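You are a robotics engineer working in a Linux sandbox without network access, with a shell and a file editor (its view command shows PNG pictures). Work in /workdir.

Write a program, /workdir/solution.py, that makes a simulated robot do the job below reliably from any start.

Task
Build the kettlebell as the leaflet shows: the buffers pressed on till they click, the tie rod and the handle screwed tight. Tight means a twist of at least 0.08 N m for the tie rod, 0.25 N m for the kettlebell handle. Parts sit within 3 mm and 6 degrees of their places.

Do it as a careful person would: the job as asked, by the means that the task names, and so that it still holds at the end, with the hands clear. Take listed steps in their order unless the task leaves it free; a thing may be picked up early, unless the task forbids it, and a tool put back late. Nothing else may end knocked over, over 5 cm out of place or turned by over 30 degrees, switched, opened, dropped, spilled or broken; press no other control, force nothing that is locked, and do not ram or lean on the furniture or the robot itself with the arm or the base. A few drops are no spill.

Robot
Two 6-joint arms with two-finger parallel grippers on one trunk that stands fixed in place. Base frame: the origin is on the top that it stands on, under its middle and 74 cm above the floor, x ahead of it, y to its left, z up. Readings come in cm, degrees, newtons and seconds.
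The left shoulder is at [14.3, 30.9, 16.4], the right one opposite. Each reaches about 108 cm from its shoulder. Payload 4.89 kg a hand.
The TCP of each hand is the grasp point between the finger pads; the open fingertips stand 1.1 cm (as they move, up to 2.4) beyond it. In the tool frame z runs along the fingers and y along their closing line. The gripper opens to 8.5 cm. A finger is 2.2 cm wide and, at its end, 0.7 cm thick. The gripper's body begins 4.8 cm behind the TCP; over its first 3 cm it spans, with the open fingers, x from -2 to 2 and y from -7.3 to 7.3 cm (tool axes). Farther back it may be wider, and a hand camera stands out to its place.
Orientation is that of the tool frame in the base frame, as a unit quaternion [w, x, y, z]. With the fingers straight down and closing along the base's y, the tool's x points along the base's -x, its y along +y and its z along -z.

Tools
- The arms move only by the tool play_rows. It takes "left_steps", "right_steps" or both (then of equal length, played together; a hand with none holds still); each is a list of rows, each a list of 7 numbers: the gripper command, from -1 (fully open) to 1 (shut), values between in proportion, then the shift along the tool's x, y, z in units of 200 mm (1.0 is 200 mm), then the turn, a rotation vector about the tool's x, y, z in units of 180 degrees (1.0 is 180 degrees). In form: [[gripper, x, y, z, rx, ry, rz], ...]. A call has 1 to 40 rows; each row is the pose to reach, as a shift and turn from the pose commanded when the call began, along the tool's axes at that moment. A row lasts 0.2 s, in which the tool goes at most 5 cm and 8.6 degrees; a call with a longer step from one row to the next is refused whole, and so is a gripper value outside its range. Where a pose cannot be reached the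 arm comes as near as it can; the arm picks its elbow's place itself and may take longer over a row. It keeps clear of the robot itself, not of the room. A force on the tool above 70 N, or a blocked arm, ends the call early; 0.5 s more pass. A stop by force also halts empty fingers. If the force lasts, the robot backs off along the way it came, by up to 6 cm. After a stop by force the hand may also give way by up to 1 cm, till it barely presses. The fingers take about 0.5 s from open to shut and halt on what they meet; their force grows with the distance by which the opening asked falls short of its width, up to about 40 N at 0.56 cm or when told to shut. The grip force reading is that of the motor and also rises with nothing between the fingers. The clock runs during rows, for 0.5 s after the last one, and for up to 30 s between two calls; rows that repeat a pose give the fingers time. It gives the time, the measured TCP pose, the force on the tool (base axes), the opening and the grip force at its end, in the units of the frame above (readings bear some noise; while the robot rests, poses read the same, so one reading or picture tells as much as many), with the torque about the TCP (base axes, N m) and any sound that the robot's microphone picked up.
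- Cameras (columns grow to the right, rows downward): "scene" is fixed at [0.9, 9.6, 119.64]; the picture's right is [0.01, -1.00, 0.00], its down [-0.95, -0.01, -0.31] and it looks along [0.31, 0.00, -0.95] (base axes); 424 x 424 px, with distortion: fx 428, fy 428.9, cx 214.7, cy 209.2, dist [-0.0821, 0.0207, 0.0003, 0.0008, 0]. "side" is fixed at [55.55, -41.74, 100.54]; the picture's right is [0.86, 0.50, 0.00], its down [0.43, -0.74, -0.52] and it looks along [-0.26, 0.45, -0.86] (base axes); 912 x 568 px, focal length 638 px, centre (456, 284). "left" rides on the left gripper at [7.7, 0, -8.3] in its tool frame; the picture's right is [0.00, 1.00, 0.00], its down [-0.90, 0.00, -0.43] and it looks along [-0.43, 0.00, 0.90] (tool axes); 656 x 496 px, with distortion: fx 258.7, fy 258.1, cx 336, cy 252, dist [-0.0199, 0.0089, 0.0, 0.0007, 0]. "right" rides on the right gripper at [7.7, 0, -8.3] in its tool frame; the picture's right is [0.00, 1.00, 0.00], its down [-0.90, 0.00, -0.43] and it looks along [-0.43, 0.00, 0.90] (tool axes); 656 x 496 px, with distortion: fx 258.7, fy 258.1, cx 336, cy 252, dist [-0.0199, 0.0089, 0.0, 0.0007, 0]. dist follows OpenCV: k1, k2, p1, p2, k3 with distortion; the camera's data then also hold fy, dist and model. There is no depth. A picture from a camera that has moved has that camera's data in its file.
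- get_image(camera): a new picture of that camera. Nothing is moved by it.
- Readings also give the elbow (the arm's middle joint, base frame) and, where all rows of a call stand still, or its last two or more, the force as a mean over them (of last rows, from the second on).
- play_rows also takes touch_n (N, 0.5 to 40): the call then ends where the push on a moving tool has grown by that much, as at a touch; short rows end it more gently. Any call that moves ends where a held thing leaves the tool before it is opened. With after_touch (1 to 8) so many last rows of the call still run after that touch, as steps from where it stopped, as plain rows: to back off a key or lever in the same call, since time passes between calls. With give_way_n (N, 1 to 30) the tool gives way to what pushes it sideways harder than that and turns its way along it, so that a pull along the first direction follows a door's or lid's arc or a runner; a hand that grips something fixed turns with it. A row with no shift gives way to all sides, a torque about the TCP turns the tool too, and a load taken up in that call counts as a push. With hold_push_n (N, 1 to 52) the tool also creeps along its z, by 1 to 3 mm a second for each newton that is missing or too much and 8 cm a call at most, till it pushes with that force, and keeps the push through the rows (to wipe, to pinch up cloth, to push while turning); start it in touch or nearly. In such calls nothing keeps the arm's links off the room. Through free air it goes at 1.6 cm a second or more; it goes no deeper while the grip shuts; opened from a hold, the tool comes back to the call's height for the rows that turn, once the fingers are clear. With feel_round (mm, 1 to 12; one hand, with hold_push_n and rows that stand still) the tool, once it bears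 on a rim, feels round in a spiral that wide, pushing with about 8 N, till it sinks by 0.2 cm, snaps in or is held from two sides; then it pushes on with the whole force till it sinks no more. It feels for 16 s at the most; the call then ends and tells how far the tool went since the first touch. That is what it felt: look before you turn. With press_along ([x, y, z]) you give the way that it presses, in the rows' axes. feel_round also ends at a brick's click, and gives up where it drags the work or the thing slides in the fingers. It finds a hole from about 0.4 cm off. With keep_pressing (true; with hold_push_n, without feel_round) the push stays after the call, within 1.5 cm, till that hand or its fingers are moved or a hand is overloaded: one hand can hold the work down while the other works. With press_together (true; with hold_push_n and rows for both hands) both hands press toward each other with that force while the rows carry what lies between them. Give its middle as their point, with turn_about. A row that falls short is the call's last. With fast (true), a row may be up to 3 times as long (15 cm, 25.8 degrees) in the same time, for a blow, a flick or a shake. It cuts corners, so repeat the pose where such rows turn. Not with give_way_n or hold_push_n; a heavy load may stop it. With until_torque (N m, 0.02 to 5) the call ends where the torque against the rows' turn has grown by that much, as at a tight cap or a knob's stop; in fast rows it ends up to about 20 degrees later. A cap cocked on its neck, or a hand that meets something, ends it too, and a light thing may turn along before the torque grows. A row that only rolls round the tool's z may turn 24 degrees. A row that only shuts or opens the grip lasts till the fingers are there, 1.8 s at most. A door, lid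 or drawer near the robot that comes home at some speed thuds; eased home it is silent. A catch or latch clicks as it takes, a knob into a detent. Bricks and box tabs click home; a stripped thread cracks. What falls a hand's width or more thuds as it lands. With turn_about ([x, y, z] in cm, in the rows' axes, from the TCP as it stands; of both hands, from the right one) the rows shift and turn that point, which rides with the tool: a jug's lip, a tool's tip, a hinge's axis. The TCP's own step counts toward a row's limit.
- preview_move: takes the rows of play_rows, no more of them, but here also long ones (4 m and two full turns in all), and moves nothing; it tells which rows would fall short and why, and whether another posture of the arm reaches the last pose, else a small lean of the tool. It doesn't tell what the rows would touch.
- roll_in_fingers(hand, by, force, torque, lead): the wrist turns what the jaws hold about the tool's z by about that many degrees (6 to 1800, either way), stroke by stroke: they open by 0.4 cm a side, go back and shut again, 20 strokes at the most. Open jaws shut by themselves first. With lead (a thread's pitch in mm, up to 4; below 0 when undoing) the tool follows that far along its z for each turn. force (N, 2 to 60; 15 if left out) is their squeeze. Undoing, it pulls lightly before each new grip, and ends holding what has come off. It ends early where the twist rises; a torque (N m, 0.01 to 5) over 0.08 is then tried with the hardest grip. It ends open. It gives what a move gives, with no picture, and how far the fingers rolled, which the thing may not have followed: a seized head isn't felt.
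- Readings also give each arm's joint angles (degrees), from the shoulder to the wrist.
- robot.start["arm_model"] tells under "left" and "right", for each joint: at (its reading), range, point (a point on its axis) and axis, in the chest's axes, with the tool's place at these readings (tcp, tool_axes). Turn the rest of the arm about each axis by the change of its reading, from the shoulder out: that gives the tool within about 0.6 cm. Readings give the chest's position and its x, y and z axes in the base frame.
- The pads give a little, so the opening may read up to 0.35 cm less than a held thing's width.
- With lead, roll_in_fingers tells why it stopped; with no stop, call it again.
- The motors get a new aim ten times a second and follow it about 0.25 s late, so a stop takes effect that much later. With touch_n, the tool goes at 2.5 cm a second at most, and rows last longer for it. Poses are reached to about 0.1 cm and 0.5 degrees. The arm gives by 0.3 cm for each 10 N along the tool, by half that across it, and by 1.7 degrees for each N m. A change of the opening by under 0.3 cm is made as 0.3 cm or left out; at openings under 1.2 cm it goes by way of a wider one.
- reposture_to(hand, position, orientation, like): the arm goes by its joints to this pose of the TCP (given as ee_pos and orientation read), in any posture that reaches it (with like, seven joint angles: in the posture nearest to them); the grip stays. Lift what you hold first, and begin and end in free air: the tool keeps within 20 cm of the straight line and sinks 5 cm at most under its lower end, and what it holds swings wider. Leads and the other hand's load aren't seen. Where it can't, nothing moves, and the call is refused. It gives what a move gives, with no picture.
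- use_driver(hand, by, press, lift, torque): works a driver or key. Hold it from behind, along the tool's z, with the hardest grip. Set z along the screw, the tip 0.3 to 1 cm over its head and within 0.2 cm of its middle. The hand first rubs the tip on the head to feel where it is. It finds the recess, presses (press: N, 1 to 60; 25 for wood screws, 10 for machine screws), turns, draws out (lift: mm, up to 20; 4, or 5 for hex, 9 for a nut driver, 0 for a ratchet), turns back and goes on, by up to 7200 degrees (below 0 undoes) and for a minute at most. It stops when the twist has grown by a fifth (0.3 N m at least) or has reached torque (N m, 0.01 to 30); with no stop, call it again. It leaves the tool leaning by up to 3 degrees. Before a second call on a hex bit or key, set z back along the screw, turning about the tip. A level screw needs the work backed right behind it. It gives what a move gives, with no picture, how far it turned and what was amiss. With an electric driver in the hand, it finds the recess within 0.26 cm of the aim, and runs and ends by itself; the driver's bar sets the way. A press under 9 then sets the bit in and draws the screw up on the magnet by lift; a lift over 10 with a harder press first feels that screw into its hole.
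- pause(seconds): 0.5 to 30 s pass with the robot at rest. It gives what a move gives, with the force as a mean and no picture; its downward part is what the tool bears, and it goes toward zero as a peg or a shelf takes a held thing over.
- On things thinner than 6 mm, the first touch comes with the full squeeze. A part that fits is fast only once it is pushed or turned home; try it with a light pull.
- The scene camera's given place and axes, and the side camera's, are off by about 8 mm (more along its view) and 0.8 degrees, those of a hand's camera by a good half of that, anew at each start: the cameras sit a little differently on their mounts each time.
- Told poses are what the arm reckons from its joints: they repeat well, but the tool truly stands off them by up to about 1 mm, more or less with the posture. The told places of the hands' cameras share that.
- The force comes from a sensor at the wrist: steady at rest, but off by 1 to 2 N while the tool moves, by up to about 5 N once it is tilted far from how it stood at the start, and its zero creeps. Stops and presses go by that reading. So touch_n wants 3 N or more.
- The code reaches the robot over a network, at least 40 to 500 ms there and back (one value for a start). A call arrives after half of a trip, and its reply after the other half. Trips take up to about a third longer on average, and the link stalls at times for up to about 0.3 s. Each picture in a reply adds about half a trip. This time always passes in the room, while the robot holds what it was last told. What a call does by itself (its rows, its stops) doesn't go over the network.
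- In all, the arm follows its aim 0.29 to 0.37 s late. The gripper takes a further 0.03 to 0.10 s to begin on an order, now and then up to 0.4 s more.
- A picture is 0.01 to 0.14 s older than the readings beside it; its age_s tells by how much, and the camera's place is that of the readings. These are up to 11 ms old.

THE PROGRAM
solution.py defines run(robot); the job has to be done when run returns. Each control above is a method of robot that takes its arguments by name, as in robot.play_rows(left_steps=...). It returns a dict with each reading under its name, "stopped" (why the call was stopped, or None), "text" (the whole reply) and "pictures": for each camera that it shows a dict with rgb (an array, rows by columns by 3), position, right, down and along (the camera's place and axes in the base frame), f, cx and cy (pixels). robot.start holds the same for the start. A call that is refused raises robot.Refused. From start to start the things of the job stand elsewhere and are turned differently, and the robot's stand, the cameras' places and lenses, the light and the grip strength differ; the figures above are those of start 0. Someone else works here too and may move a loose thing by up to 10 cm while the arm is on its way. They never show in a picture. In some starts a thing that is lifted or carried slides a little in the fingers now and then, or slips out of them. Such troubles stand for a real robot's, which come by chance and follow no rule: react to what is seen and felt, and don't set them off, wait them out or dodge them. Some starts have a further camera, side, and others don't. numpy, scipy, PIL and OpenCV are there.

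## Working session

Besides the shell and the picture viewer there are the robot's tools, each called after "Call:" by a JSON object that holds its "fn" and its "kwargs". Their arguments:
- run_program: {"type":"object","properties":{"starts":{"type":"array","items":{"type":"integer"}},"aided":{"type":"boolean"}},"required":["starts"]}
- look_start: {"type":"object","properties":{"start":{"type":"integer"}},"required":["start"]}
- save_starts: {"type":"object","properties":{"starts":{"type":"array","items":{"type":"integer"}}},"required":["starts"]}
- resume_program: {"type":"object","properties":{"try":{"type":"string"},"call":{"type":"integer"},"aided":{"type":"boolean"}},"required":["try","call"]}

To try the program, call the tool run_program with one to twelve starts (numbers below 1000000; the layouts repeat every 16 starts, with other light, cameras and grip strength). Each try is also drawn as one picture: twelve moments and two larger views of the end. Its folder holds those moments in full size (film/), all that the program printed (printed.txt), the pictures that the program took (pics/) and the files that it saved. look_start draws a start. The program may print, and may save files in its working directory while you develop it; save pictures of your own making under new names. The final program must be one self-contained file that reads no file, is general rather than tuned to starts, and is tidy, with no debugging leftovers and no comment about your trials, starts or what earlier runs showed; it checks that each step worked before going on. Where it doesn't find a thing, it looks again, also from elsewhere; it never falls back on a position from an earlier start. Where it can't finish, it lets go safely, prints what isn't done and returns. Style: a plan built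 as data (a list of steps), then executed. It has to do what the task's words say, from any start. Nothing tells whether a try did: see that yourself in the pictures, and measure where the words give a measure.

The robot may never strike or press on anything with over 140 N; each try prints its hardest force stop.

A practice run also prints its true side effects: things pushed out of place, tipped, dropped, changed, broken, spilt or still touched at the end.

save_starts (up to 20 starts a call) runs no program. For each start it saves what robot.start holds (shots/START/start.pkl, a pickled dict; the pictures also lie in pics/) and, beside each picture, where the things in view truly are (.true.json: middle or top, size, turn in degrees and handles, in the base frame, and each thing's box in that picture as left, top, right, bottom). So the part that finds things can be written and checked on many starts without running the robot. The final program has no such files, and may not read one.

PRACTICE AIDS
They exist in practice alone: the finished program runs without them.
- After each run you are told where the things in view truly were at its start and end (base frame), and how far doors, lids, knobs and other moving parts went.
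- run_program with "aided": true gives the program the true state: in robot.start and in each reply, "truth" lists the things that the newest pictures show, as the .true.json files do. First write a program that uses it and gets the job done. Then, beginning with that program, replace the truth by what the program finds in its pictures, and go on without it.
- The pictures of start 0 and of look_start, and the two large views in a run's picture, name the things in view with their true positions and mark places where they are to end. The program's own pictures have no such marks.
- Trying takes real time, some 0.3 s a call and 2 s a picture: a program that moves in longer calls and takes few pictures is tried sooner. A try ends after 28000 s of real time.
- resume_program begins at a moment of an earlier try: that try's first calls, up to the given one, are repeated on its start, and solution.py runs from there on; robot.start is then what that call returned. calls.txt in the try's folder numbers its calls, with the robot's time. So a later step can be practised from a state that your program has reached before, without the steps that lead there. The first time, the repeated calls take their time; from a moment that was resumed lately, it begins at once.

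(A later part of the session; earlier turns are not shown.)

```bash
cd /workdir && sed -n 1,430p src/p4.py
```

```text
# ---------------------------------------------------------------- the job

@dataclass(frozen=True)
class Manner:
    """How a kind of part is handled; heights are those of the fingertips on the upright part."""
    count: int
    tip: float       # the height at which it is held
    width: float     # between the fingers
    play: float      # they open by this much more to take it,
    release: float   # and by this much more to leave it in the assembly
    seat: float      # the height of its foot in the assembly
    entry: float     # from this far over its seat on, it may touch
    hover: float     # it is held this far over its seat, and this far aside, to look at the seat
    aside: float
    across: tuple = ()   # the heights at which it is taken across when it lies
    faces: tuple = ()    # the heights of pairs of faces by which it can be taken when it lies


MANNERS = {
    SHELL: Manner(1, 8.7, 4.39, 2.0, 1.6, 5.9, 3.6, 13.8, 9),
    CARRIER: Manner(1, 3.3, 2.6, 2.4, 1.4, 2.4, 2.2, 9.0, 8),
    HANDLE: Manner(1, 8.2, 2.55, 2.2, 2.4, 15.75, 1.5, 4.0, 0, faces=((-0.05, 3.0), (8.47, 11.03))),
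    ROD: Manner(1, 11.0, 1.47, 2.5, 1.0, 2.1, 6.0, 11.0, 8, across=(10.5,)),
    BUFFER: Manner(6, 0.27, 2.3, 2.2, 1.1, 9.3, 0.7, 5.5, 0, across=(0.7,), faces=((0, 1.14),)),
    WEIGHT: Manner(6, 5.4, 3.38, 2.2, 0.6, 2.4, 8.0, 10.6, 2, across=(4.8, 5.9, 1.0), faces=((0, 7.42),)),
}
TOPS = {CARRIER: joined(TUBE_TOP, *(moved(HOLE, seat) for seat in SEATS)), WEIGHT: WEIGHT_TOP,
        BUFFER: BUFFER_TOP, ROD: joined(ROD_TIP, barrel(0.75, 9, 12.3, 8)), SHELL: SHELL.outline}
TABLE = np.array([[-6, -60], [62, 68]])
CARRY_HEIGHT, BAR_OPENING = 11.0, 5.0
BLOCK = beads(*(((x, y, 1), (x, y, 4.2), 1.1) for x in (-1.3, 0, 1.3) for y in (-1.3, 0, 1.3)))
PITCH, LEAST_TURN, ROD_TWIST, HANDLE_TWIST = 0.15, 600, 0.14, 0.42

SURVEY = {"right": ((36, -8, 0), (36, -38, 0), (28, -22, 90), (18, -14, 0), (15, -4, -90), (18, 16, 60),
                    (28, 22, 120)),
          "left": ((36, 40, 0), (34, 38, 70), (32, 24, -90), (22, -4, 20), (32, 32, 140))}
SECOND_LOOKS = ((34, -14), (16, 36), (42, 46), (14, -28), (10, 12), (44, -42), (44, 14))
GAUGING = ((120, 4, 21), (60, 6, 30), (0, 3, 21), (-60, 9, 24), (-100, 4, 21), (-30, -4, 28))


def lowest_corner(R, width):
    """The height of the fingertips' lowest corner over the TCP."""
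    return min((R @ [x, 0, fingertip(width)])[2] for x in (-1.1, 1.1))


def pinch(width, yaw, tilt=0):
    """A tool pose whose pads are on the z axis and reach down to the origin."""
    R = downward(0 * Z, yaw, tilt).R
    pad = R @ [-0.5 * np.clip(tilt / 30, -1, 1), 0, fingertip(width) - 0.7]
    return Pose((-pad[0], -pad[1], -lowest_corner(R, width)), R)


def top_grip(kind, yaw, tilt=0):
    """The tool's pose on an upright part, in the part's frame."""
    return pinch(MANNERS[kind].width, yaw, tilt).raised(MANNERS[kind].tip)


@dataclass
class Grip:
    """The tool's pose in a loose part's frame; the straighter it is, the lower its rank."""
    thing: Thing
    pose: Pose
    width: float
    rank: int

    @property
    def tool(self):
        return self.thing.pose @ self.pose

    def opening(self, snug):
        return min(self.width + MANNERS[self.thing.kind].play / (1 + snug), FULL_OPENING)


def grips_on(thing):
    kind, axis, tilts = thing.kind, thing.pose.R[:, 2], range(-45, 46, 15)
    manner = MANNERS[kind]
    if abs(axis[2]) > 0.7:
        footing = Pose() if axis[2] > 0 else kind.flip
        yaws = range(0, 360, 180 if kind is HANDLE else 15)
        poses = (footing @ top_grip(kind, yaw, tilt) for yaw in yaws for tilt in tilts)
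        return [Grip(thing, pose, manner.width, round(180 - pose.lean)) for pose in poses]
    side, grips = unit(np.cross(Z, axis)), []
    holds = [(z, manner.width, 0) for z in manner.across]
    holds += [(np.mean(faces), np.ptp(faces), 90) for faces in manner.faces]
    for (z, width, yaw), half, tilt in itertools.product(holds, (0, 180), tilts):
        frame = Pose(thing.pose @ (z * Z), np.transpose([axis, side, np.cross(axis, side)]))
        reach = min(1.4, frame.p[2] - 0.3)
        pose = thing.pose.inverse() @ frame @ pinch(width, yaw + half, tilt).raised(-reach)
        rank = 150 + 10 * z + abs(tilt) if yaw else 180 - pose.lean + 100 * (z != manner.across[0])
        grips.append(Grip(thing, pose, width, round(rank)))
    return grips


def ready(thing):
    """Whether a held part can go on to the assembly as it is held."""
    tool = thing.pose.inverse()
    if thing.kind is HANDLE:
        return tool.lean > 150 or tool.p[2] < 5
    return 180 - tool.lean < (65 if thing.kind is ROD else 8)


def approach(pose, rise=CARRY_HEIGHT):
    """Tool poses on the way along its own axis, from this much higher to the pose."""
    way = unit(pose.R[:, 2] - Z * max(0, pose.R[2, 2] + 0.7) * 2)
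    return [pose.shifted(share * way * rise / way[2]) for share in (1, 0.6, 0.3, 0)]


def gaze(point, yaw, tilt, roll, distance):
    """A tool pose from which the camera has a point in the clear part of its picture."""
    R = downward(point, yaw, tilt).R @ about(2, roll)
    return Pose(point - R @ [7.7 - 0.14 * distance, 0, distance - 8.3], R)


class Job:
    def __init__(self, robot):
        self.robot, self.arms = robot, Arms(robot)
        self.mover = Mover(self.arms, self.obstacles)
        self.mounts, self.gauged = {}, set()
        self.base = self.block = None
        self.loose, self.held, self.built = [], {}, []
        self.phantoms = []   # places where things were not as they had seemed
        self.misses = []     # tool poses at which a grip failed
        self.screwed = {ROD: 0, HANDLE: 0}   # how far they have been turned

    # ------------------------------------------------------------ what is known

    def count(self, kind):
        return sum(part.kind is kind for part in self.built)

    def filled(self, kind, seat):
        return any(part.kind is kind and length((part.pose.p - seat)[:2]) < 1 for part in self.built)

    def over_base(self, thing):
        return length((thing.middle - self.base.p)[:2]) < BASE.radius

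    def missing(self, kind):
        known = (*self.loose, *self.held.values(), *self.built)
        return MANNERS[kind].count - sum(thing.kind is kind for thing in known)

    def lost(self):
        return [kind for kind in MANNERS if self.missing(kind)]

    def obstacles(self, ignore=()):
        groups = [thing.balls for thing in self.loose if thing not in ignore]
        if self.base and BASE not in ignore:
            groups += [placed(balls, self.base) for balls in (BASE.body, *(part.balls for part in self.built))]
        if self.block and ROD not in ignore:
            groups.append(placed(BLOCK, self.block))
        return np.vstack([NO_BALLS, *groups])

    def assembly(self):
        """The base with what has been built into it, as a kind of its own."""
        if self.count(SHELL):
            lift = MANNERS[SHELL].seat * Z
            return replace(SHELL, core=SHELL.core + lift, outline=moved(SHELL.outline, lift))
        if not self.count(CARRIER):
            return BASE
        tops = [moved(top, seat + MANNERS[kind].seat * Z) for seat in SEATS
                for kind, top in [(BUFFER, BUFFER_TOP) if self.filled(BUFFER, seat) else
                                  (WEIGHT, WEIGHT_TOP) if self.filled(WEIGHT, seat) else (CARRIER, HOLE)]]
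        return replace(BASE, rests=((Pose(), 360),), core=girdle(7.3, 6, 0, 8)[:, :3],
                       outline=joined(BOWL, moved(TUBE_TOP, MANNERS[CARRIER].seat * Z), *tops))

    def on_assembly(self, view):
        """A view without what the assembly's own weights, the held part and loose parts hide."""
        weights = [placed(part.balls[:-1], self.base) for part in self.built if part.kind is WEIGHT]
        load = placed(self.mover.load[view.hand], view.tools[view.hand])
        return view.behind(np.vstack([load, self.obstacles([BASE]), *weights]))

    def hold(self, hand, thing):
        self.held[hand], self.mover.load[hand] = thing, thing.balls

    def unhold(self, hand):
        self.mover.load[hand] = NO_BALLS
        return self.held.pop(hand)

    def tool_for(self, hand, pose):
        """The tool's pose that gives the held part this pose."""
        return pose @ self.held[hand].pose.inverse()

    def height(self, hand, seat):
        """How far the held part stands over its seat."""
        return (self.arms.pose(hand) @ self.held[hand].pose).p[2] - seat.p[2]

    # ------------------------------------------------------------ looking

    def look(self, hand):
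        arms, picture = self.arms, self.robot.get_image(camera=hand)["pictures"][hand]
        tools = {each: arms.pose(each) for each in HANDS}
        axes = Rotation.from_matrix(np.transpose([picture[axis] for axis in ("right", "down", "along")]))
        self.mounts.setdefault(hand, tools[hand].inverse() @ Pose(picture["position"], axes.as_matrix()))
        robot = [self.mover.balls(each, arms.joints(each), max(arms.opening(each), 0.1))[0] for each in HANDS]
        return View(picture, hand, tools, self.mounts).behind(np.vstack([MAST, *robot]))

    def looks(self, hand, poses):
        """Pictures from those of the poses that the hand can get to."""
        return [self.look(hand) for pose in poses if self.mover.enter([Way(hand, [pose], 0, None)])]

    def looks_at(self, point, height=28):
        """Pictures of a place from up to three sides."""
        views = []
        for side in (-120, 0, 120):
            way = self.mover.enter(
                self.mover.way(hand, [downward((*(point[:2] + shift * heading(yaw)[:2]), height), yaw)],
                               cost=abs(shift) / 3)
                for hand in HANDS if hand not in self.held
                for yaw in range(side - 40, side + 41, 20) for shift in (2, -8, -16))
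            if way:
                views.append(self.look(way.hand))
        return views

    def find_base(self, views, low=TABLE[0], high=TABLE[1]):
        found = search(views, self.assembly(), low, high, 3)
        pose, sure = max(found, key=lambda each: each[1], default=(None, 0))
        if sure < 0.3:
            return False
        self.base = pose
        return True

    def gauge(self, hand):
        """Finds out how a camera truly sits, from pictures of the base."""
        side = 1 if hand == "right" else -1
        for _ in range(3):
            views = self.looks(hand, [downward(self.base.p + ahead * heading(side * yaw) + z * Z, side * yaw)
                                      for yaw, ahead, z in GAUGING])
            if len(views) >= 4:
                mount, base, counts = calibrated(views, self.mounts[hand], BASE.outline, self.base)
                if np.all(counts[:, 1] > 0.65 * counts[:, 0]):
                    self.mounts[hand], self.base = mount, base
                    self.gauged.add(hand)
                    return
            self.find_base(self.looks_at(self.base.p, 36))
        raise Setback(f"the {hand} camera could not be gauged")

    def has_room(self, thing):
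        """Whether a thing that was seen can truly be there."""
        cores, aloft = thing.balls * [1, 1, 1, 0], thing.middle[2] > 4
        solids = np.vstack([self.obstacles([BASE, ROD] if thing.kind is ROD else [BASE]),
                            *self.mover.fixed.values()])
        assembly = self.obstacles([ROD, *self.loose]) * [1, 1, 1, 0.5 if aloft else 1]
        return (ball_gaps(cores[None], np.vstack([solids, assembly]))[0] > 0
                and self.mover.room.gaps(cores[None]).min() > 0 and (aloft or not self.over_base(thing)))

    def accept(self, views, kind, found, least):
        """Takes the surest of these finds for the missing parts of a kind."""
        scored = [(sure - 0.15 * sum(length(pose @ kind.middle - place) < 1.5 for place in self.phantoms), pose)
                  for pose, sure in found]
        for pose in leading((each for each in scored if each[0] > least), None):
            if self.missing(kind) and self.has_room(Thing(kind, pose)):
                self.loose.append(Thing(kind, right_way_round(views, kind, pose)))
                if kind is ROD and pose.lean < 10 and pose.p[2] < 1:
                    self.block = pose

    def scan(self, views, low=TABLE[0], high=TABLE[1], rests=slice(None)):
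        """Finds missing parts on the table, between two corners."""
        for kind in self.lost():
            clear = [view.behind(self.obstacles([ROD])) for view in views]
            self.accept(clear, kind, search(clear, kind, low, high, 2 * self.missing(kind) + 3, rests), 0.41)

    def claim_seats(self, views):
        """Counts a missing part as built in where it has fallen right into its seat."""
        kind = next((kind for kind in TOPS if self.count(kind) < MANNERS[kind].count), BUFFER)
        for place in () if kind is BUFFER else SEATS if kind is WEIGHT else [0 * Z]:
            seat = Pose(place + MANNERS[kind].seat * Z)
            if self.missing(kind) and not self.filled(kind, place):
                if fit(views, TOPS[kind], self.base @ seat, (0.1, 0.1, 0, 0, 0, 0), (2, 1.5))[1] > 0.5:
                    self.built.append(Thing(kind, seat))

    def scan_aloft(self, views, low, high):
        """Finds missing parts that have fallen on the assembly or on other things."""
        clear = [view.behind(self.obstacles([ROD]) * [1, 1, 1, 0.8]) for view in views]
        self.claim_seats(views)
        for pitches, kind in itertools.product(((0,), (90, 60, 30)), self.lost()):
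            if self.missing(kind):
                self.accept(clear, kind, search_aloft(clear, kind, low, high, pitches, self.has_room), 0.57)

    def survey(self):
        """Looks over the whole table, from more and more places while parts are missing."""
        views, self.loose, self.mover.floor = [], [], Mover.HIGH_FLOOR
        for hand in ("right", "left"):
            if hand not in self.held:
                self.arms.jaws(hand, FULL_OPENING)
                views += self.looks(hand, [downward((x, y, 36), yaw) for x, y, yaw in SURVEY[hand]])
            if hand not in self.gauged:
                if not self.base and not self.find_base(views):
                    raise Setback("the base was not seen")
                self.gauge(hand)
            corner = bench_corner(views)
            if corner is not None:
                self.mover.room = Room(corner, 0)
        self.find_base(views, self.base.p[:2] - 13, self.base.p[:2] + 13)
        self.scan(views, rests=slice(1))
        self.scan(views, rests=slice(1, None))
        for point in map(np.array, SECOND_LOOKS):
            if self.lost():
                self.scan(self.looks_at(point), point - 16, point + 16)
        self.mover.floor = CARRY_HEIGHT - 1

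    def look_round(self, point):
        """Looks anew round a place where something is amiss, and then everywhere if need be."""
        low, high = point[:2] - 14, point[:2] + 14
        views = self.looks_at(point)
        if length((point - self.base.p)[:2]) < 10:
            self.find_base(views, low, high)
        self.loose = [thing for thing in self.loose if np.abs(thing.middle - point)[:2].max() > 13]
        self.scan(views, low, high)
        self.scan(views, low - 12, high + 12)
        if self.lost():
            self.scan_aloft(self.looks_at(self.base.p), self.base.p[:2] - 10, self.base.p[:2] + 10)
        if self.lost():
            self.survey()
            self.scan_aloft(views, low, high)

    def measure(self, view, thing, thorough):
        """Measures a loose part near where it was last seen; returns whether it is there."""
        turns = thing.kind is CARRIER or abs(thing.pose.R[2, 2]) < 0.7
        pose, sure = settle([view], thing.kind, thing.pose, (1, 1, 0, 0, 0, 8 * turns), thorough)
        if sure > 0.35:
            thing.pose = pose
        return sure > 0.35

    def refind(self, hand, thing):
        view, expected = self.look(hand).behind(self.obstacles([thing])), thing.middle
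        if not self.measure(view, thing, thorough=True):
            self.phantoms.append(expected)
            raise Setback(f"the {thing.kind.name} is not where it was", expected)
        seen, thing.pose = thing.pose, right_way_round([view], thing.kind, thing.pose)
        if thing.pose is not seen or length(thing.middle - expected) > 0.8:
            raise Setback(f"the {thing.kind.name} lies otherwise than was thought")

    def refind_base(self, view):
        turns = not self.count(SHELL)
        pose, sure = fit([view], self.assembly().outline, self.base, (0.3, 0.3, 0, 0, 0, 2 * turns))
        if sure < 0.35:
            raise Setback("the base is not where it was", self.base.p)
        self.base = pose

    def measure_grip(self, hand, views, offset=0 * Z):
        """Measures how a part sits in the fingers; it can slide between the pads and pivot there."""
        thing, pads = self.held[hand], Pose(1.5 * Z)
        spin = 2 * (thing.kind in (CARRIER, HANDLE))
        near = (0.15, 0.05, 0.15, 0.5, 1.5, spin), (4, 3, 2, 1.5)
        far = (0.6, 0.05, 0.6, 0.5, 6, spin), (20, 14, 9, 6, 4, 3, 2, 1.5)

        def measured(slide, freedom, handicap):
            def grip(x):
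                return nudged(pads.raised(slide), x) @ pads.inverse() @ thing.pose

            def trace(view, x):
                return view.trace(thing.kind.outline, view.tools[hand].shifted(offset) @ grip(x))

            x, counts = adjust(views, trace, *freedom)
            return support(counts) - handicap, grip(x)

        sure, pose = max((measured(0, near, 0), measured(0, far, 0.1), measured(0.8, far, 0.1),
                          *(measured(slide, near, 0.05) for slide in (0.4, 0.8, 1.2))),
                         key=lambda each: each[0])
        middle = self.arms.pose(hand) @ pose @ thing.kind.middle
        if sure < 0.28 or thing.kind is BUFFER and not views[0].shows(red, middle):
            raise Setback(f"the {thing.kind.name} is not seen at the fingertips")
        self.hold(hand, Thing(thing.kind, pose))

    # ------------------------------------------------------------ taking and putting down

    def ways_to_take(self, things, snug, ignore=()):
        """The ways to grip one of these parts, in groups from the straightest on."""
        def way(hand, grip):
            if not any(np.less(grip.tool.gap(miss), (1.5, 25)).all() for miss in self.misses):
                return self.mover.way(hand, approach(grip.tool), grip.opening(snug), [grip.thing, *ignore],
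                                      purpose=grip, snug=snug)

        grips = sorted((grip for thing in things for grip in grips_on(thing)), key=lambda grip: grip.rank)
        for _, group in itertools.groupby(grips, key=lambda grip: grip.rank):
            yield itertools.starmap(way, itertools.product(HANDS, group))

    def in_the_way(self, things):
        """The loose parts without which one of these could be taken."""
        for thing in things:
            others = [other for other in self.loose if other is not thing and other.kind is not ROD]
            for other in sorted(others, key=lambda other: ball_gaps(other.balls[None], thing.balls)[0])[:3]:
                if any(map(any, self.ways_to_take([thing], True, [other]))):
                    yield other

    def pick(self, things):
        """Takes one of these parts; returns the hand, or None where none can be got at."""
        for snug in (False, True):
            for ways in map(best_of, self.ways_to_take(things, snug)):
                way = self.mover.enter(ways)
                if way:
                    self.take(way.hand, way.purpose, snug)
                    return way.hand
                self.misses += [way.purpose.tool for way in ways]
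        return None

    def take(self, hand, grip, snug):
        arms, thing = self.arms, grip.thing
        arms.jaws(hand, grip.opening(snug))
        self.refind(hand, thing)
        above, *_, at = approach(grip.tool)
        arms.move(hand, above)
        if arms.line(hand, at, step=2, touch_n=5):
            self.misses.append(at)
            arms.line(hand, above)
            raise Setback(f"the fingers met something at the {thing.kind.name}", thing.middle)
        self.measure(self.look(hand).behind(self.obstacles([thing])), thing, thorough=False)
        arms.jaws(hand, 0)
        if abs(arms.opening(hand) - grip.width) > 0.55:
            self.misses.append(at)
            arms.jaws(hand, grip.opening(snug))
            arms.line(hand, above, step=2.5)
            raise Setback(f"the fingers missed the {thing.kind.name}", thing.middle)
        pose, held_at = arms.pose(hand).inverse() @ thing.pose, grip.pose.p * Z
        self.loose.remove(thing)
        self.hold(hand, Thing(thing.kind, pose.shifted((grip.pose.inverse() @ held_at - pose @ held_at) * Y)))
        arms.move(hand, above, step=2.5)

    def ways_to_shove(self, thing):
        """The ways for shut fingers to push a part on the table to where it has more room."""
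        others, balls = self.obstacles([thing]), thing.balls
        for ahead in heading(np.arange(0, 360, 15)):
            room = ball_gaps(np.array([balls + [*far * ahead, 0] for far in (0, 2, 4, 6)]), others)
            if room.min() < min(room[0], 0) - 0.3 or length((thing.middle + 6 * ahead - self.base.p)[:2]) < 9:
                continue
            behind = np.max((thing.middle - balls[:, :3]) @ ahead + balls[:, 3]) + 1.3
            place = (thing.middle - behind * ahead) * [1, 1, 0] + 0.3 * Z
            for yaw, tilt, far in itertools.product(range(0, 360, 30), range(-45, 46, 15), (3.5, 6.5)):
                start = pinch(0, bearing(ahead) + yaw, tilt).shifted(place)
                end = start.shifted(far * ahead)
```

```bash
cd /workdir && sed -n 431,850p src/p4.py
```

```text
                poses = [*approach(start), start.toward(end, 0.5), *approach(end)[::-1]]
                for hand in HANDS:
                    yield self.mover.way(hand, poses, 0.1, [thing], purpose=thing, snug=True,
                                         cost=abs(tilt) / 30 - far - min(room[-1], 3))

    def shove(self, things):
        """Pushes one of these hemmed-in parts out into the open, if that can be done."""
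        way = next(filter(None, (self.mover.enter(self.ways_to_shove(thing)) for thing in things)), None)
        if way:
            arms, hand = self.arms, way.hand
            arms.jaws(hand, 0)
            if not arms.line(hand, way.poses[3], step=2, touch_n=5):
                arms.line(hand, way.poses[5], step=0.5, touch_n=15, free=False)
            arms.move(hand, approach(arms.aim[hand])[0], step=2.5)
            arms.jaws(hand, FULL_OPENING)
            self.look_round(way.purpose.middle)
        return way

    def free_spots(self, kind, near, wanted):
        """Places on the table with room for a part; the best are roomy, near, in the middle
        of the table and away from the wanted parts."""
        spots = table_grid((14, -54), (48, 52), 4).reshape(-1, 3)
        size = {WEIGHT: 4.5, ROD: 8}.get(kind, kind.radius)
        room = ball_gaps(np.c_[spots + 3 * Z, np.full(len(spots), size)][:, None], self.obstacles())
        cost = length((spots - near)[:, :2]) / 15 - room.clip(max=5) + (24 - spots[:, 0]).clip(0)
        for place in (*self.phantoms, *(thing.middle for thing in wanted)):
            cost += (12 + size - length(spots - place)).clip(0)
        return spots[room > 0][np.argsort(cost[room > 0])][:20:2]

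    def awkwardness(self, thing):
        """Up to 2 for a part that could not be taken straight where it is."""
        groups = itertools.islice(self.ways_to_take([thing], False), 2)
        return next((k for k, ways in enumerate(groups) if any(ways)), 2)

    def ways_to_put(self, hand, rest, opening, wanted):
        """The ways to bring the held part to this rest on the table, or the tie rod into its block."""
        kind, grip = self.held[hand].kind, self.held[hand].pose.inverse()
        level = 0 if abs(grip.R[2, 1]) > 0.7 else -bearing(grip.R[:, 1])
        to_block = kind is ROD and rest.lean < 10
        spots = [self.block.p] if to_block else self.free_spots(kind, self.arms.pose(hand).p, wanted)
        centred = rest.shifted(-(rest @ kind.middle) * [1, 1, 0])
        for spot, yaw, roll in itertools.product(spots, range(0, 360, 30), (0, 180)):
            part = upright(spot, yaw) @ centred @ upright(0 * Z, level + roll)
            tool = part @ grip
            drop = max(0, 0.2 - tool.p[2] - lowest_corner(tool.R, self.arms.opening(hand)))
            tool = tool.raised(drop)
            way = self.mover.way(hand, [tool.raised(CARRY_HEIGHT), tool, *approach(tool)[::-1]], opening,
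                                 [ROD] if to_block else [], purpose=Thing(kind, part))
            if way and drop < 0.8:
                yield replace(way, merit=way.merit - 5 * self.awkwardness(way.purpose))

    def put_down(self, hand, wanted=()):
        """Sets the held part down, upright if that can be done."""
        arms, kind = self.arms, self.held[hand].kind
        opening = min(arms.opening(hand) + MANNERS[kind].play, FULL_OPENING)
        ways = (self.mover.enter(self.ways_to_put(hand, rest, opening, wanted)) for rest, _ in kind.rests)
        way = next(filter(None, ways), None)
        if way is None:
            raise Setback(f"there is no place to put the {kind.name} down")
        tool = way.poses[1]
        if arms.line(hand, tool.raised(6 if kind is ROD else 2), step=2, touch_n=8):
            self.phantoms.append(way.purpose.middle)
            raise Setback(f"there is no room for the {kind.name}", way.purpose.middle)
        arms.line(hand, tool.raised(-0.15), step=0.3, touch_n=4, free=False)
        arms.jaws(hand, opening)
        self.unhold(hand)
        self.loose.append(way.purpose)
        arms.move(hand, way.poses[-1], step=2.5)

    def fetch(self, kind):
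        """Returns a hand that holds such a part. What has to be taken askew, or is in the way,
        is first set down at a better place."""
        for _ in range(8):
            for hand, held in list(self.held.items()):
                if held.kind is kind and ready(held):
                    return hand
                self.put_down(hand, [thing for thing in self.loose if thing.kind is kind is not held.kind])
            things = [thing for thing in self.loose if thing.kind is kind]
            things = list(filter(self.over_base, things)) or things
            if not things:
                raise Setback(f"no {kind.name} is in sight", self.base.p)
            if not (self.pick(things) or self.pick(list(self.in_the_way(things))) or self.shove(things)):
                self.misses.clear()
                raise Setback(f"the {kind.name} is out of reach", things[0].middle)
        raise Setback(f"the {kind.name} cannot be taken from above")

    # ------------------------------------------------------------ building in

    def bring(self, kind, foot, yaws, mark=None):
        """Fetches a part and holds it over its seat, with the fingers at one of these yaws on the
        base. A mark is the outline round the seat that the part has to meet. Returns hand and seat."""
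        manner, hand = MANNERS[kind], self.fetch(kind)
        grip = self.held[hand].pose.inverse()
        spin = 0 if kind is CARRIER else bearing(grip.R[:, 1])

        def way_in(yaw):
            tool = self.base @ upright(foot, yaw - spin) @ grip
            above = tool.raised(manner.hover)
            poses = [above.shifted(manner.aside * np.cross(tool.R[:, 1], Z)), above, tool]
            return self.mover.way(hand, poses, manner.width + manner.release, [BASE], purpose=yaw - spin)

        way = self.mover.enter(map(way_in, yaws))
        if way is None:
            raise Stuck(f"the seat of the {kind.name} is out of reach")
        view = self.look(hand)
        self.refind_base(self.on_assembly(view))
        base = self.base
        if mark:
            pose, sure = fit([self.on_assembly(view)], mark, base, (0.1, 0.1, 0, 0, 0, 0), (3, 2, 1.5))
            base = pose if sure > 0.3 and pose.gap(base)[0] < 0.3 else base
        self.measure_grip(hand, [view])
        seat = base @ upright(foot, way.purpose)
        self.arms.move(hand, self.tool_for(hand, seat.raised(manner.hover)))
        return hand, seat

    def feel_round(self, hand, force):
        down = (-Z @ self.arms.aim[hand].R).tolist()
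        self.arms.play(hand, [self.arms.aim[hand]] * 2, hold_push_n=force, feel_round=4, press_along=down)

    def lower(self, hand, seat, force, tolerance):
        """Lowers the held part till it rests on its seat, feeling round where it catches."""
        arms, kind = self.arms, self.held[hand].kind
        entry = seat.raised(MANNERS[kind].entry + 0.6)
        for _ in range(3):
            arms.move(hand, self.tool_for(hand, entry), step=2, touch_n=8)
            self.measure_grip(hand, [self.look(hand)])
            arms.move(hand, self.tool_for(hand, entry))
            touched = arms.line(hand, self.tool_for(hand, seat.raised(-0.8)), step=0.4, touch_n=force, free=False)
            if touched and self.height(hand, seat) > tolerance:
                self.feel_round(hand, force + 4)
            if touched and abs(self.height(hand, seat)) <= tolerance:
                return
        raise Setback(f"the {kind.name} does not go into its seat")

    def let_go(self, hand, foot, yaw=0):
        """Leaves the held part in the assembly."""
        kind = self.held[hand].kind
        self.arms.jaws(hand, MANNERS[kind].width + MANNERS[kind].release)
        self.unhold(hand)
        self.built.append(Thing(kind, upright(foot, yaw)))

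    def insert(self, kind, foot, yaws, force, tolerance, mark=None):
        if not self.filled(kind, foot):
            hand, seat = self.bring(kind, foot, yaws, mark)
            self.lower(hand, seat, force, tolerance)
            self.let_go(hand, foot)
            self.arms.move(hand, approach(self.arms.aim[hand], 7)[0], step=2.5)

    def insert_carrier(self):
        self.insert(CARRIER, MANNERS[CARRIER].seat * Z, range(0, 360, 60), 6, 0.35)

    def insert_weight(self, k):
        lift = MANNERS[WEIGHT].seat * Z
        holes = joined(*(moved(HOLE, seat) for seat in SEATS if not self.filled(WEIGHT, seat)), TUBE_TOP)
        self.insert(WEIGHT, SEATS[k] + lift, (60 * k, 60 * k + 180), 6, 0.45, moved(holes, lift))

    def insert_rod(self):
        tube = moved(TUBE_TOP, MANNERS[CARRIER].seat * Z)
        self.insert(ROD, MANNERS[ROD].seat * Z, range(0, 360, 30), 5, 0.5, tube)

    def close_shell(self):
        self.insert(SHELL, MANNERS[SHELL].seat * Z, range(0, 360, 30), 10, 0.35)

    def press(self, hand, most):
        """Pushes down harder and harder, till a click or up to this force."""
        arms = self.arms
        start, resting = arms.aim[hand], arms.force(hand)[2]
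        for depth in np.arange(0.7, 3.6, 0.3):
            if arms.clicks or arms.force(hand)[2] - resting > most:
                break
            arms.line(hand, start.raised(-depth), step=0.3, free=False)
        arms.line(hand, start, free=False)

    def press_buffer(self, k):
        arms, foot = self.arms, SEATS[k] + MANNERS[BUFFER].seat * Z
        pin = moved(WEIGHT_TOP, SEATS[k] + MANNERS[WEIGHT].seat * Z)
        hand, seat = self.bring(BUFFER, foot, (60 * k, 60 * k + 180), pin)
        arms.clicks = 0
        self.lower(hand, seat, 4, 0.42)
        self.press(hand, 28)
        self.let_go(hand, foot)
        arms.rise(hand, 7)
        if not arms.clicks:
            arms.jaws(hand, 0)
            top = downward(seat.p + (1.2 + fingertip(0)) * Z, arms.pose(hand).yaw - 180)
            arms.move(hand, top.raised(1.5))
            arms.line(hand, top.raised(-0.5), step=0.2, touch_n=4, free=False)
            self.press(hand, 54)
            arms.rise(hand, 7)
        if not arms.clicks:
            raise Stuck("a buffer did not click")

    def screw_rod(self):
        arms, rod = self.arms, self.built[-1]
        opening = MANNERS[ROD].width + MANNERS[ROD].play

        def way_to(hand, yaw):
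            tool = self.base @ rod.pose @ top_grip(ROD, yaw)
            way = self.mover.way(hand, [tool.raised(7), tool], opening, [BASE])
            return way and replace(way, merit=way.merit - abs(joints_for(hand, tool)[5]) / 60)

        way = self.mover.enter(way_to(hand, yaw) for hand in HANDS for yaw in range(0, 360, 30))
        if way is None:
            raise Stuck("the tie rod is out of reach")
        hand = way.hand
        arms.jaws(hand, opening)
        arms.move(hand, way.poses[1], step=2, touch_n=5)
        for _ in range(6):
            angle, tight = arms.roll(hand, by=1080, force=15, torque=ROD_TWIST, lead=10 * PITCH)
            self.screwed[ROD] += angle
            if tight:
                break
        arms.jaws(hand, opening)
        arms.rise(hand, 7)
        self.check_screwed(ROD, tight)

    def check_screwed(self, kind, tight):
        if not tight:
            raise Stuck(f"the {kind.name} does not get tight")
        if self.screwed[kind] < LEAST_TURN:
            raise Stuck(f"the {kind.name} jams on its thread")

    def meeting(self, giver, x, y, z, yaw, end):
        """The giver's way to a place where the other hand can take the handle's top bar, or None."""
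        mover, boss, bar = self.mover, self.held[giver].pose.inverse(), top_grip(HANDLE, end)
        offer = Pose((x, y, z), about(2, yaw + 180 * (giver == "right")) @ about(0, 45))
        ways = [mover.way(hand, approach(offer @ grip, 7), BAR_OPENING, purpose=grip)
                for hand, grip in ((giver, boss), (OTHER[giver], bar))]
        if not all(ways):
            return None
        giving, taking = (mover.balls(way.hand, joints_for(way.hand, way.poses[-1]), BAR_OPENING) for way in ways)
        if ball_gaps(giving, taking[0])[0] < 1:
            return None
        return mover.way(giver, [offer @ boss], cost=z / 10 - sum(way.merit for way in ways), purpose=ways)

    def hand_over(self, giver):
        """Passes the handle, held by its boss, to the other hand, which takes its top bar."""
        arms, mover, taker = self.arms, self.mover, OTHER[giver]
        places = itertools.product((28, 38), range(-30, 31, 12), (14, 24), (-30, 0, 30), (0, 180))
        arms.jaws(taker, BAR_OPENING)
        for way in best_of(self.meeting(giver, *place) for place in places):
            giving, taking = way.purpose
            if mover.enter([way]) and mover.enter([taking], past=True):
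                break
        else:
            raise Stuck("the hands cannot meet")
        self.measure_grip(giver, [self.look(giver), self.look(taker)])
        above, *_, at = approach(arms.pose(giver) @ self.held[giver].pose @ taking.purpose, 7)
        arms.move(taker, above)
        arms.move(taker, at, step=2, touch_n=5)
        arms.jaws(taker, 0)
        if abs(arms.opening(taker) - MANNERS[HANDLE].width) > 0.45:
            raise Setback("the fingers missed the handle's bar")
        arms.jaws(giver, BAR_OPENING)
        self.unhold(giver)
        self.hold(taker, Thing(HANDLE, taking.purpose.inverse()))
        arms.move(giver, giving.poses[0], step=2.5)
        return taker

    def watch(self, hand, point, facing):
        """Pictures of a point under the other hand, from both sides of a direction."""
        mover, views = self.mover, []
        for side in (-1, 1):
            ways = (mover.way(hand, [gaze(point, facing + side * swing, tilt, roll, 25)])
                    for swing in (25, 45) for tilt in (-50, -40) for roll in (0, 90, 180, 270))
            if mover.enter(ways, past=True):
                views.append(self.look(hand))
        if not views:
            raise Setback("the handle cannot be watched")
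        return views

    def swing(self, hand, angle, step, **options):
        """Turns the tool about the tie rod, following the thread."""
        start = Pose(self.base.p).inverse() @ self.arms.aim[hand]
        angles = np.linspace(0, angle, math.ceil(abs(angle) / step) + 1)[1:]
        poses = [upright(self.base.p + PITCH * each / 360 * Z, each) @ start for each in angles]
        return self.arms.play(hand, poses, free=False, **options)

    def begin_stroke(self, hand, grip, yaws, height):
        """Goes over the handle's seat, to a yaw from which half a turn is free; returns that seat."""
        def stroke(yaw):
            seat = upright(self.base.p + MANNERS[HANDLE].seat * Z, yaw)
            poses = [seat.raised(height), *(seat @ upright(0 * Z, -angle) for angle in (0, 90, 177))]
            return self.mover.way(hand, [pose @ grip for pose in poses], BAR_OPENING, [BASE], purpose=seat)

        way = self.mover.enter(map(stroke, yaws))
        if way is None:
            raise Stuck("the seat of the handle is out of reach")
        return way.purpose

    def start_handle(self):
        arms, manner = self.arms, MANNERS[HANDLE]
        hand = self.fetch(HANDLE)
        if self.held[hand].pose.lean < 150:
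            hand = self.hand_over(hand)
        facing = bearing(self.base.p - SHOULDER * MIRROR[OTHER[hand]])
        yaws = facing + np.array([70, 90, 110, 250, 270, 290])
        yaw = self.begin_stroke(hand, self.held[hand].pose.inverse(), yaws, manner.hover).yaw
        self.refind_base(self.on_assembly(self.look(hand)))
        seat = upright(self.base.p + manner.seat * Z, yaw)
        arms.move(hand, self.tool_for(hand, seat.raised(manner.hover)))
        views = self.watch(OTHER[hand], self.base.p + 21 * Z, facing)
        seen, _ = fit(views, self.assembly().outline, self.base, (0.2, 0.2, 0.1, 0, 0, 0))
        self.measure_grip(hand, views, seen.p - self.base.p)
        arms.move(hand, self.tool_for(hand, seat.raised(manner.entry + 0.5)))
        arms.line(hand, self.tool_for(hand, seat), step=0.25, touch_n=5, free=False)
        if self.height(hand, seat) > 0.95:
            self.feel_round(hand, 8)
        if self.height(hand, seat) > 0.95:
            arms.rise(hand, 3)
            raise Setback("the handle does not find the thread")
        self.swing(hand, -180, 6, hold_push_n=5)
        self.let_go(hand, manner.seat * Z, arms.pose(hand).yaw - self.base.yaw)
        arms.rise(hand, 7)

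    def twist_handle(self, hand):
        """One stroke from above the handle; returns whether it has come tight."""
        arms, manner, handle = self.arms, MANNERS[HANDLE], self.built[-1]
        grip, yaw = top_grip(HANDLE, 0).raised(0.3), (self.base @ handle.pose).yaw
        seat = self.begin_stroke(hand, grip, (yaw, yaw + 180), 7)
        arms.move(hand, seat @ grip, step=2, touch_n=8)
        resting = arms.torque(hand)[2]
        arms.jaws(hand, 0)
        if abs(arms.opening(hand) - manner.width) > 0.45:
            raise Setback("the fingers missed the handle's bar")
        if self.swing(hand, -180, 6, until_torque=0.25):
            for _ in range(12):
                if arms.torque(hand)[2] - resting > HANDLE_TWIST:
                    break
                self.swing(hand, -3, 1.5)
        tight = arms.torque(hand)[2] - resting > HANDLE_TWIST
        self.screwed[HANDLE] += wrap((seat @ grip).yaw - arms.pose(hand).yaw - 90) + 90
        arms.jaws(hand, manner.width + manner.release)
        handle.pose = upright(handle.pose.p, arms.pose(hand).yaw - self.base.yaw)
        arms.rise(hand, 7)
        return tight

    def tighten_handle(self):
        hand = min(HANDS, key=lambda hand: length((self.arms.pose(hand).p - self.base.p)[:2]))
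        self.check_screwed(HANDLE, any(self.twist_handle(hand) for _ in range(16)))

    # ------------------------------------------------------------ when things go wrong

    def back_out(self):
        """Brings the hands back into the open; returns where a part was lost, if one was."""
        arms, place = self.arms, None
        for hand in HANDS:
            if hand in self.held and arms.opening(hand) < 0.8:
                self.unhold(hand)
                place = arms.pose(hand).p
            if hand not in self.held and arms.grip[hand] == 1:
                arms.jaws(hand, min(arms.opening(hand) + 1.5, FULL_OPENING))
            if self.mover.slack(hand, arms.joints(hand))[0, -2:].min() < 0:
                arms.line(hand, approach(arms.aim[hand], 8)[0], step=2.5)
        return place

    def recover(self, place):
        """Clears the hands and, if something is amiss at a place, looks there."""
        lost_at = self.back_out()
        place = place if lost_at is None else lost_at
        for hand, thing in list(self.held.items()):
            if thing.kind not in (ROD, HANDLE):
                self.put_down(hand)
        if place is not None:
            self.look_round(place)

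    def attempt(self, action, *arguments):
        setback = None
        for _ in range(10):
            try:
                if setback:
                    self.recover(setback.place)
                return action(self, *arguments)
            except (Setback, self.robot.Refused) as caught:
                setback = caught if isinstance(caught, Setback) else Setback(caught)
                print("Trying again:", caught)
        raise Stuck(str(setback))

    def withdraw(self):
        """Puts down what is still held, and takes the hands up and away."""
        self.back_out()
        for hand in HANDS:
            if hand in self.held:
                self.put_down(hand)
            here = self.arms.pose(hand)
            if here.p[2] < 40:
                self.mover.enter([Way(hand, [here.raised(rise)], rise, None) for rise in (12, 6)], past=True)


PLAN = [
    ("find the parts", Job.survey),
    ("put the carrier into the base", Job.insert_carrier),
    *[(f"put weight {k + 1} into the carrier", Job.insert_weight, k) for k in range(6)],
    *[(f"press buffer {k + 1} on its weight", Job.press_buffer, k) for k in range(6)],
    ("stand the tie rod in the carrier", Job.insert_rod),
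    ("screw the tie rod tight", Job.screw_rod),
    ("put on the top shell", Job.close_shell),
    ("start the handle on the thread", Job.start_handle),
    ("screw the handle tight", Job.tighten_handle),
    ("take the hands clear", Job.withdraw),
]


def run(robot):
    job, steps = Job(robot), list(PLAN)
    try:
        while steps:
            job.attempt(*steps[0][1:])
            steps.pop(0)
        print("The kettlebell is built.")
    except Stuck as reason:
        print(f"Stopped: {reason}. Not done: " + "; ".join(name for name, *_ in steps))
        with contextlib.suppress(Stuck):
            job.attempt(Job.withdraw)
```

```bash
cd /workdir/dev && cat v9.py && echo ------- && cat v8.py && echo ------ && cat off.py && echo ------ && cat hook.py && echo ----- && cat ed.py && echo ---- && cat resume.py
```

```text
from off import *
import re,collections
E=collections.defaultdict(list)
for d in sorted(glob.glob('/workdir/runs/019*')+glob.glob('/workdir/runs/022_start[156]')):
    L=[l.strip() for l in open(d+'/log.txt')]
    for i,l in enumerate(L):
        m=re.match(r'> measure_grip (\w+) \[v(\d+)\]',l)
        if m:
            h=m[1];job,v=job_at(d.split('/')[-1],int(m[2]));k=job.held[h].kind;ref=job.held[h].pose
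            try: job.measure_grip(h,[v])
            except Setback: print('unseen',d,m[2]);continue
            e=job.held[h].pose.p-ref.p;a=job.held[h].pose.gap(ref)[1];E[k.name].append(np.r_[e,a])
            if np.abs(e).max()>.25: print(d[-10:],m[2],k.name,e.round(2),round(a,1))
for k,e in E.items(): print(k,len(e),np.mean(e,0).round(2),np.std(e,0).round(2))
-------
from off import *
import re,collections
rng=np.random.default_rng(0);E=collections.defaultdict(list)
for d in sorted(glob.glob('/workdir/runs/019*')+glob.glob('/workdir/runs/022_start[156]')):
    L=[l.strip() for l in open(d+'/log.txt')];cnt=collections.Counter()
    for i,l in enumerate(L):
        m=re.match(r'> measure_grip (\w+) \[v(\d+)\]',l)
        if m:
            h=m[1];job,v=job_at(d.split('/')[-1],int(m[2]));k=job.held[h].kind;cnt[k]+=1
            if cnt[k]>(2 if k in(WEIGHT,BUFFER) else 1): continue
            try: job.measure_grip(h,[v]);job.measure_grip(h,[v])
            except Setback: print('unseen',d,m[2]);continue
            ref=job.held[h].pose
            for n in range(4):
                a=rng.normal(-1.57,.15);r=rng.uniform(.2,1.3)*(.4 if k is BUFFER else 1);pads=Pose(1.5*Z)
                job.hold(h,Thing(k,nudged(pads,np.array([r*np.cos(a),0,r*np.sin(a),0,rng.normal(0,1)*{CARRIER:8,SHELL:4}.get(k,2),0]))@pads.inverse()@ref))
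                try: job.measure_grip(h,[v]);e=job.held[h].pose.p-ref.p;E[k.name].append((abs(e[0]),abs(e[2]),job.held[h].pose.gap(ref)[1]))
                except Setback: E[k.name].append((-1,-1,-1))
for k,e in E.items():
    e=np.array(e);g=e[e[:,0]>=0];print(k,len(e),'unseen',len(e)-len(g),'bad x>.3:',(g[:,0]>.3).sum(),'z>.35:',(g[:,1]>.35).sum(),'ang>3:',(g[:,2]>3).sum(),'med',np.median(g,0).round(2))
------
import sys,glob,pickle,time;sys.path.insert(0,'/workdir/dev')
exec(''.join(open(f'/workdir/src/{p}.py').read() for p in('p1','p2','p3','p4')))
from lay import things
from view import sheet
np.set_printoptions(precision=3,suppress=True,linewidth=200)
def rd_pose(r,h):
    w,*xyz=r[h+'_orientation'];return Pose(r[h+'_ee_pos'],Rotation.from_quat([*xyz,w]).as_matrix())
def cam_pose(p): return Pose(p['position'],Rotation.from_matrix(np.c_[p['right'],p['down'],p['along']]).as_matrix())
NOM=Pose((7.68,0,-8.31),turn([0,-25.49,0])@about(2,90))
def mkview(f,mounts,hand=None):
    d=pickle.load(open(f,'rb'));r=d['read'];h=hand or d['hand']
    tools={k:rd_pose(r,k) for k in HANDS}
    scr=np.vstack([MAST]+[arm_balls(k,np.delete(r[k+'_joint angles'],2),np.vstack([PALM,finger_balls(r[k+'_width'])]))[0] for k in HANDS])
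    v=View(d['pic'],h,tools,mounts).behind(scr);v.name=f.split('/')[-1][:-4];v.read=r;v.pic=d['pic'];return v
def survey(s):
    run=f'/workdir/runs/{"015" if s<8 else "016"}_start{s}';mounts={h:NOM for h in HANDS}
    return {v.name:v for v in (mkview(f,mounts) for f in sorted(glob.glob(run+'/[rl]*.pkl')))},mounts
def show(v,items,g=1.2,zoom=1,centre=None,half=100,mask=False):
    im=v.image
    if mask: im=im.copy();m=cv2.resize((v.depth<1e5).astype(np.uint8),None,fx=4,fy=4,interpolation=0)[:496,:656]>0;im[m,0]+=60
    o=np.zeros(2) if centre is None else v.project(v.camera.inverse()@np.array(centre,float))[0]-half
    size=(int(656*zoom),int(496*zoom)) if centre is None else (int(2*half*zoom),)*2
    im=cv2.warpAffine(im,np.array([[zoom,0,-o[0]*zoom],[0,zoom,-o[1]*zoom]],float),size,flags=cv2.INTER_CUBIC)
    im=(255*np.clip(im[:,:,::-1]/255*g,0,1)**0.7).astype(np.uint8).copy()
    for outline,pose in items:
        px,n,seen=v.trace(outline,pose);off,found=v.edges(px,n,1.5)
        for q,ok in zip((px[seen]-o)*zoom,(found&(abs(off)<.8))[seen]): cv2.circle(im,(int(round(q[0])),int(round(q[1]))),1 if zoom>1.5 else 0,(0,255,0) if ok else (0,0,255),-1)
    cv2.putText(im,getattr(v,'name',''),(3,14),0,0.5,(0,255,255),1)
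    return im
def cal(s):
    V,M=survey(s)
    for h,(p,R) in pickle.load(open('/workdir/dev/mounts.pkl','rb'))[s].items(): M[h]=Pose(p,R)
    return V,M
NAMES={'base':'kettlebell base','carrier':'weight carrier','weight':'steel weight','buffer':'rubber buffer','tie rod':'tie rod','shell':'top shell','handle':'handle'}
KINDS={k.name:k for k in MANNERS}
def job_at(run,n):
    """The job as it was when view n was taken, and the view."""
    run=glob.glob(f'/workdir/runs/{run}*')[0];d=pickle.load(open(f'{run}/v{n}.pkl','rb'));s=d['state']
    class R: start=d['read']
    job=Job(R);P=lambda p:p and Pose(*p)
    job.base,job.block=P(s['base']),P(s['block']);job.mover.room=Room(*s['room']);job.mover.floor=s['floor']
    job.loose=[Thing(KINDS[k],P(p)) for k,p in s['loose']];job.built=[Thing(KINDS[k],P(p)) for k,p in s['built']]
    for h,(k,p) in s['held'].items(): job.hold(h,Thing(KINDS[k],P(p)))
    job.mounts.update({h:P(m) for h,m in s['mounts'].items()})
    return job,mkview(f'{run}/v{n}.pkl',job.mounts)
------


# ---- DEV HOOK
import pickle, traceback, time, os
np.set_printoptions(precision=2, suppress=True, linewidth=220)
_LOG = open("log.txt", "w", buffering=1)
_S = {"n": 0, "v": 0, "job": None, "depth": 0}
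def _log(*a): print("  " * _S["depth"], *a, file=_LOG, sep="")
def _f(x):
    if isinstance(x, Pose): return f"<{x.p} yaw {x.yaw:.1f} lean {x.lean:.1f}>"
    if isinstance(x, Thing): return f"{x.kind.name}{_f(x.pose)}"
    if isinstance(x, Kind): return x.name
    if isinstance(x, Grip): return f"{_f(x.thing)} rank {x.rank}"
    if isinstance(x, View): return x.name
    if isinstance(x, (list, tuple)): return "[" + ", ".join(map(_f, x[:6])) + "]"
    if isinstance(x, float): return f"{x:.2f}"
    if isinstance(x, Way): return f"way {x.hand} {_f(x.poses[0])} m{x.merit:.1f}"
    if callable(x): return "f"
    if isinstance(x, np.ndarray) and x.size > 14: return "arr"
    return str(x).replace("\n", "")
class _Robot:
    def __init__(s, r): s.r, s.start, s.Refused = r, r.start, r.Refused
    def __getattr__(s, name):
        def call(**k):
            _S["n"] += 1
            r = getattr(s.r, name)(**k)
            if name == "get_image":
                _S["pic"] = r["pictures"][k["camera"]]; _S["truth"] = r.get("truth"); return r
            if name == "preview_move":
                if "fall short" in r["text"]: _log(f"#{_S['n']} PREVIEW ", r["text"][:200])
                return r
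            h = k.get("hand") or ("left" if "left_steps" in k else "right")
            w, *xyz = r[h + "_orientation"]; P = Pose(r[h + "_ee_pos"], Rotation.from_quat([*xyz, w]).as_matrix())
            o = {a: b for a, b in k.items() if not a.endswith(("_steps", "along"))}
            heard = [l for l in r["text"].splitlines() if l.startswith("heard")]
            _log(f"#{_S['n']} t{r['t']:.0f} {h[0].upper()} {len(k.get(h + '_steps', []))}r {o or ''} {P.p} y{wrap(P.yaw - 180):.1f} l{180 - P.lean:.1f} w{r[h + '_width']} F{np.array(r[h + '_force']).round(1)} T{np.array(r[h + '_torque'])} {(r['stopped'] or '')[:70]} {heard or ''}")
            if name != "play_rows" or "feel_round" in k: _log("   TEXT ", " | ".join(l for l in r["text"].splitlines() if not l.startswith(("left_", "right_", "chest", "t:")))[:400])
            return r
        return call
_settle = settle
def settle(views, kind, guess, *a):
    q = _S.get("quiet"); _S["quiet"] = True; r = _settle(views, kind, guess, *a); _S["quiet"] = q
    if not q: _log(f"settle {(r[0].p - guess.p)} {r[1]:.2f}")
    return r
def _wrap(owner, name, after=None):
    f = getattr(owner, name) if owner else globals()[name]
    def g(*a, **k):
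        _log(f"> {name} " + " ".join(map(_f, a[1 if owner else 2:])))
        _S["depth"] += 1; t = time.process_time()
        try:
            r = f(*a, **k)
            extra = after(*a) if after else ""
            if r is not None or extra or time.process_time() - t > 3: _log(f"= {_f(r) if r is not None else ''} {extra} ({time.process_time() - t:.1f}s)")
            return r
        except Exception as e:
            _log(f"! {type(e).__name__} {e}"); raise
        finally: _S["depth"] -= 1
    if owner: setattr(owner, name, g)
    else: globals()[name] = g
_look = Job.look
def _plain(job):
    P = lambda p: None if p is None else (p.p, p.R)
    return dict(base=P(job.base), block=P(job.block), room=(job.mover.room.corner, job.mover.room.doubt), floor=job.mover.floor,
                loose=[(t.kind.name, P(t.pose)) for t in job.loose], built=[(t.kind.name, P(t.pose)) for t in job.built],
                held={h: (t.kind.name, P(t.pose)) for h, t in job.held.items()}, mounts={h: P(m) for h, m in job.mounts.items()})
def _look2(self, hand):
    v = _look(self, hand); _S["v"] += 1; v.name = f"v{_S['v']}"
    _log(f"#{_S['n']} LOOK {v.name} {hand}")
    read = {k: x for k, x in self.arms.reading.items() if k != "pictures"}
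    pickle.dump(dict(pic=_S["pic"], hand=hand, read=read, state=_plain(self), truth=_S["truth"], call=_S["n"]), open(v.name + ".pkl", "wb"))
    return v
Job.look = _look2
_adjust = adjust
def adjust(views, trace, spread, spans):
    x, c = _adjust(views, trace, spread, spans)
    if not _S.get("quiet"): _log(f"adjust x{x} sup {support(c):.2f} n{c.sum(0)}")
    return x, c
_search = search
def search(views, kind, *a, **k):
    _S["quiet"] = True; r = _search(views, kind, *a, **k); _S["quiet"] = False
    _log(f"search {kind.name} ", " ".join(f"{p.p[:2].round(1)}{s:.2f}" for p, s in r if s > 0.2)); return r
_aloft = search_aloft
def search_aloft(views, kind, *a, **k):
    _S["quiet"] = True; r = _aloft(views, kind, *a, **k); _S["quiet"] = False
    _log(f"aloft {kind.name} ", " ".join(f"{(p @ kind.middle).round(1)}l{p.lean:.0f}:{s:.2f}" for p, s in r if s > 0.25)); return r
for _n, _a in dict(scan_aloft=lambda j, *a: "missing " + _f(j.lost()), survey=None, gauge=lambda j, *a: _f(j.base), scan=lambda j, *a: "missing " + _f([k for k in MANNERS if j.missing(k)]), look_round=None,
                   refind=lambda j, v, t, *a: _f(t), refind_base=lambda j, *a: _f(j.base), measure_grip=lambda j, h, *a: _f(j.held[h]),
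                   take=None, shove=None, put_down=None, bring=None, lower=lambda j, h, s, *a: f"height {j.height(h, s):.2f}", let_go=None, press=None, hand_over=None,
                   watch=None, recover=None, withdraw=None, looks_at=None, **globals().get("_MORE", {})).items():
    if hasattr(Job, _n): _wrap(Job, _n, _a)
_travel = Mover.travel
def _travel2(self, hand, target, then=(), past=False):
    try: _travel(self, hand, target, then, past)
    except NoWay as e:
        _log(f"NoWay {hand} {_f(target)} {e}"); raise
Mover.travel = _travel2
_attempt = Job.attempt
def _attempt2(self, action, *a):
    _log(f"===== {action.__name__} {a if len(str(a)) < 9 else ''} call {_S['n']}")
    pickle.dump((_plain(self), self.arms.grip), open(f"state{_S['n']}.pkl", "wb"))
    return _attempt(self, action, *a)
Job.attempt = _attempt2
_run = run
def run(robot):
    t = time.process_time()
    try: _run(_Robot(robot))
    except Exception:
        _log(traceback.format_exc()); print("CRASH", traceback.format_exc()[-700:])
    print(f"calls {_S['n']} cpu {time.process_time() - t:.0f}")
-----
def edit(f,*pairs):
    f='/workdir/'+f;s=open(f).read()
    for a,b in pairs:
        assert a in s,a
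        s=s.replace(a,b)
    open(f,'w').write(s)
def swap(f,a,b,new):
    f='/workdir/'+f;s=open(f).read();i=s.index(a);j=s.index(b,i);open(f,'w').write(s[:i]+new+s[j:])
----
"""resume.py RUN STEPNAME_REGEX [extra.py]: builds a solution.py that goes on from that step of a run."""
import sys,glob,re,pickle,base64,subprocess
d=glob.glob(f'/workdir/runs/{sys.argv[1]}*')[0]
steps=[l for l in open(d+'/log.txt') if l.startswith('=====')]
i=next(k for k,l in enumerate(steps) if re.search(sys.argv[2],l));call=int(steps[i].split()[-1])
blob=base64.b64encode(open(f'{d}/state{call}.pkl','rb').read()).decode()
open('/workdir/dev/_res.py','w').write(f'''
import base64
_init = Job.__init__
def _init2(job, robot):
    _init(job, robot)
    s, grip = pickle.loads(base64.b64decode("{blob}")); K = {{k.name: k for k in MANNERS}}; P = lambda p: p and Pose(*p)
    job.base, job.block = P(s["base"]), P(s["block"]); job.mover.room = Room(*s["room"]); job.mover.floor = s["floor"]
    job.loose = [Thing(K[k], P(p)) for k, p in s["loose"]]; job.built = [Thing(K[k], P(p)) for k, p in s["built"]]
    job.mounts.update({{h: P(m) for h, m in s["mounts"].items()}}); job.gauged = set(HANDS); job.arms.grip = grip
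Job.__init__ = _init2
PLAN = PLAN[{i}:]
''')
subprocess.run(['/workdir/mk.sh','dev/hook.py','dev/_res.py',*['dev/'+f for f in sys.argv[3:]]],check=True)
print('try',d.split('/')[-1],'call',call,steps[i])
```

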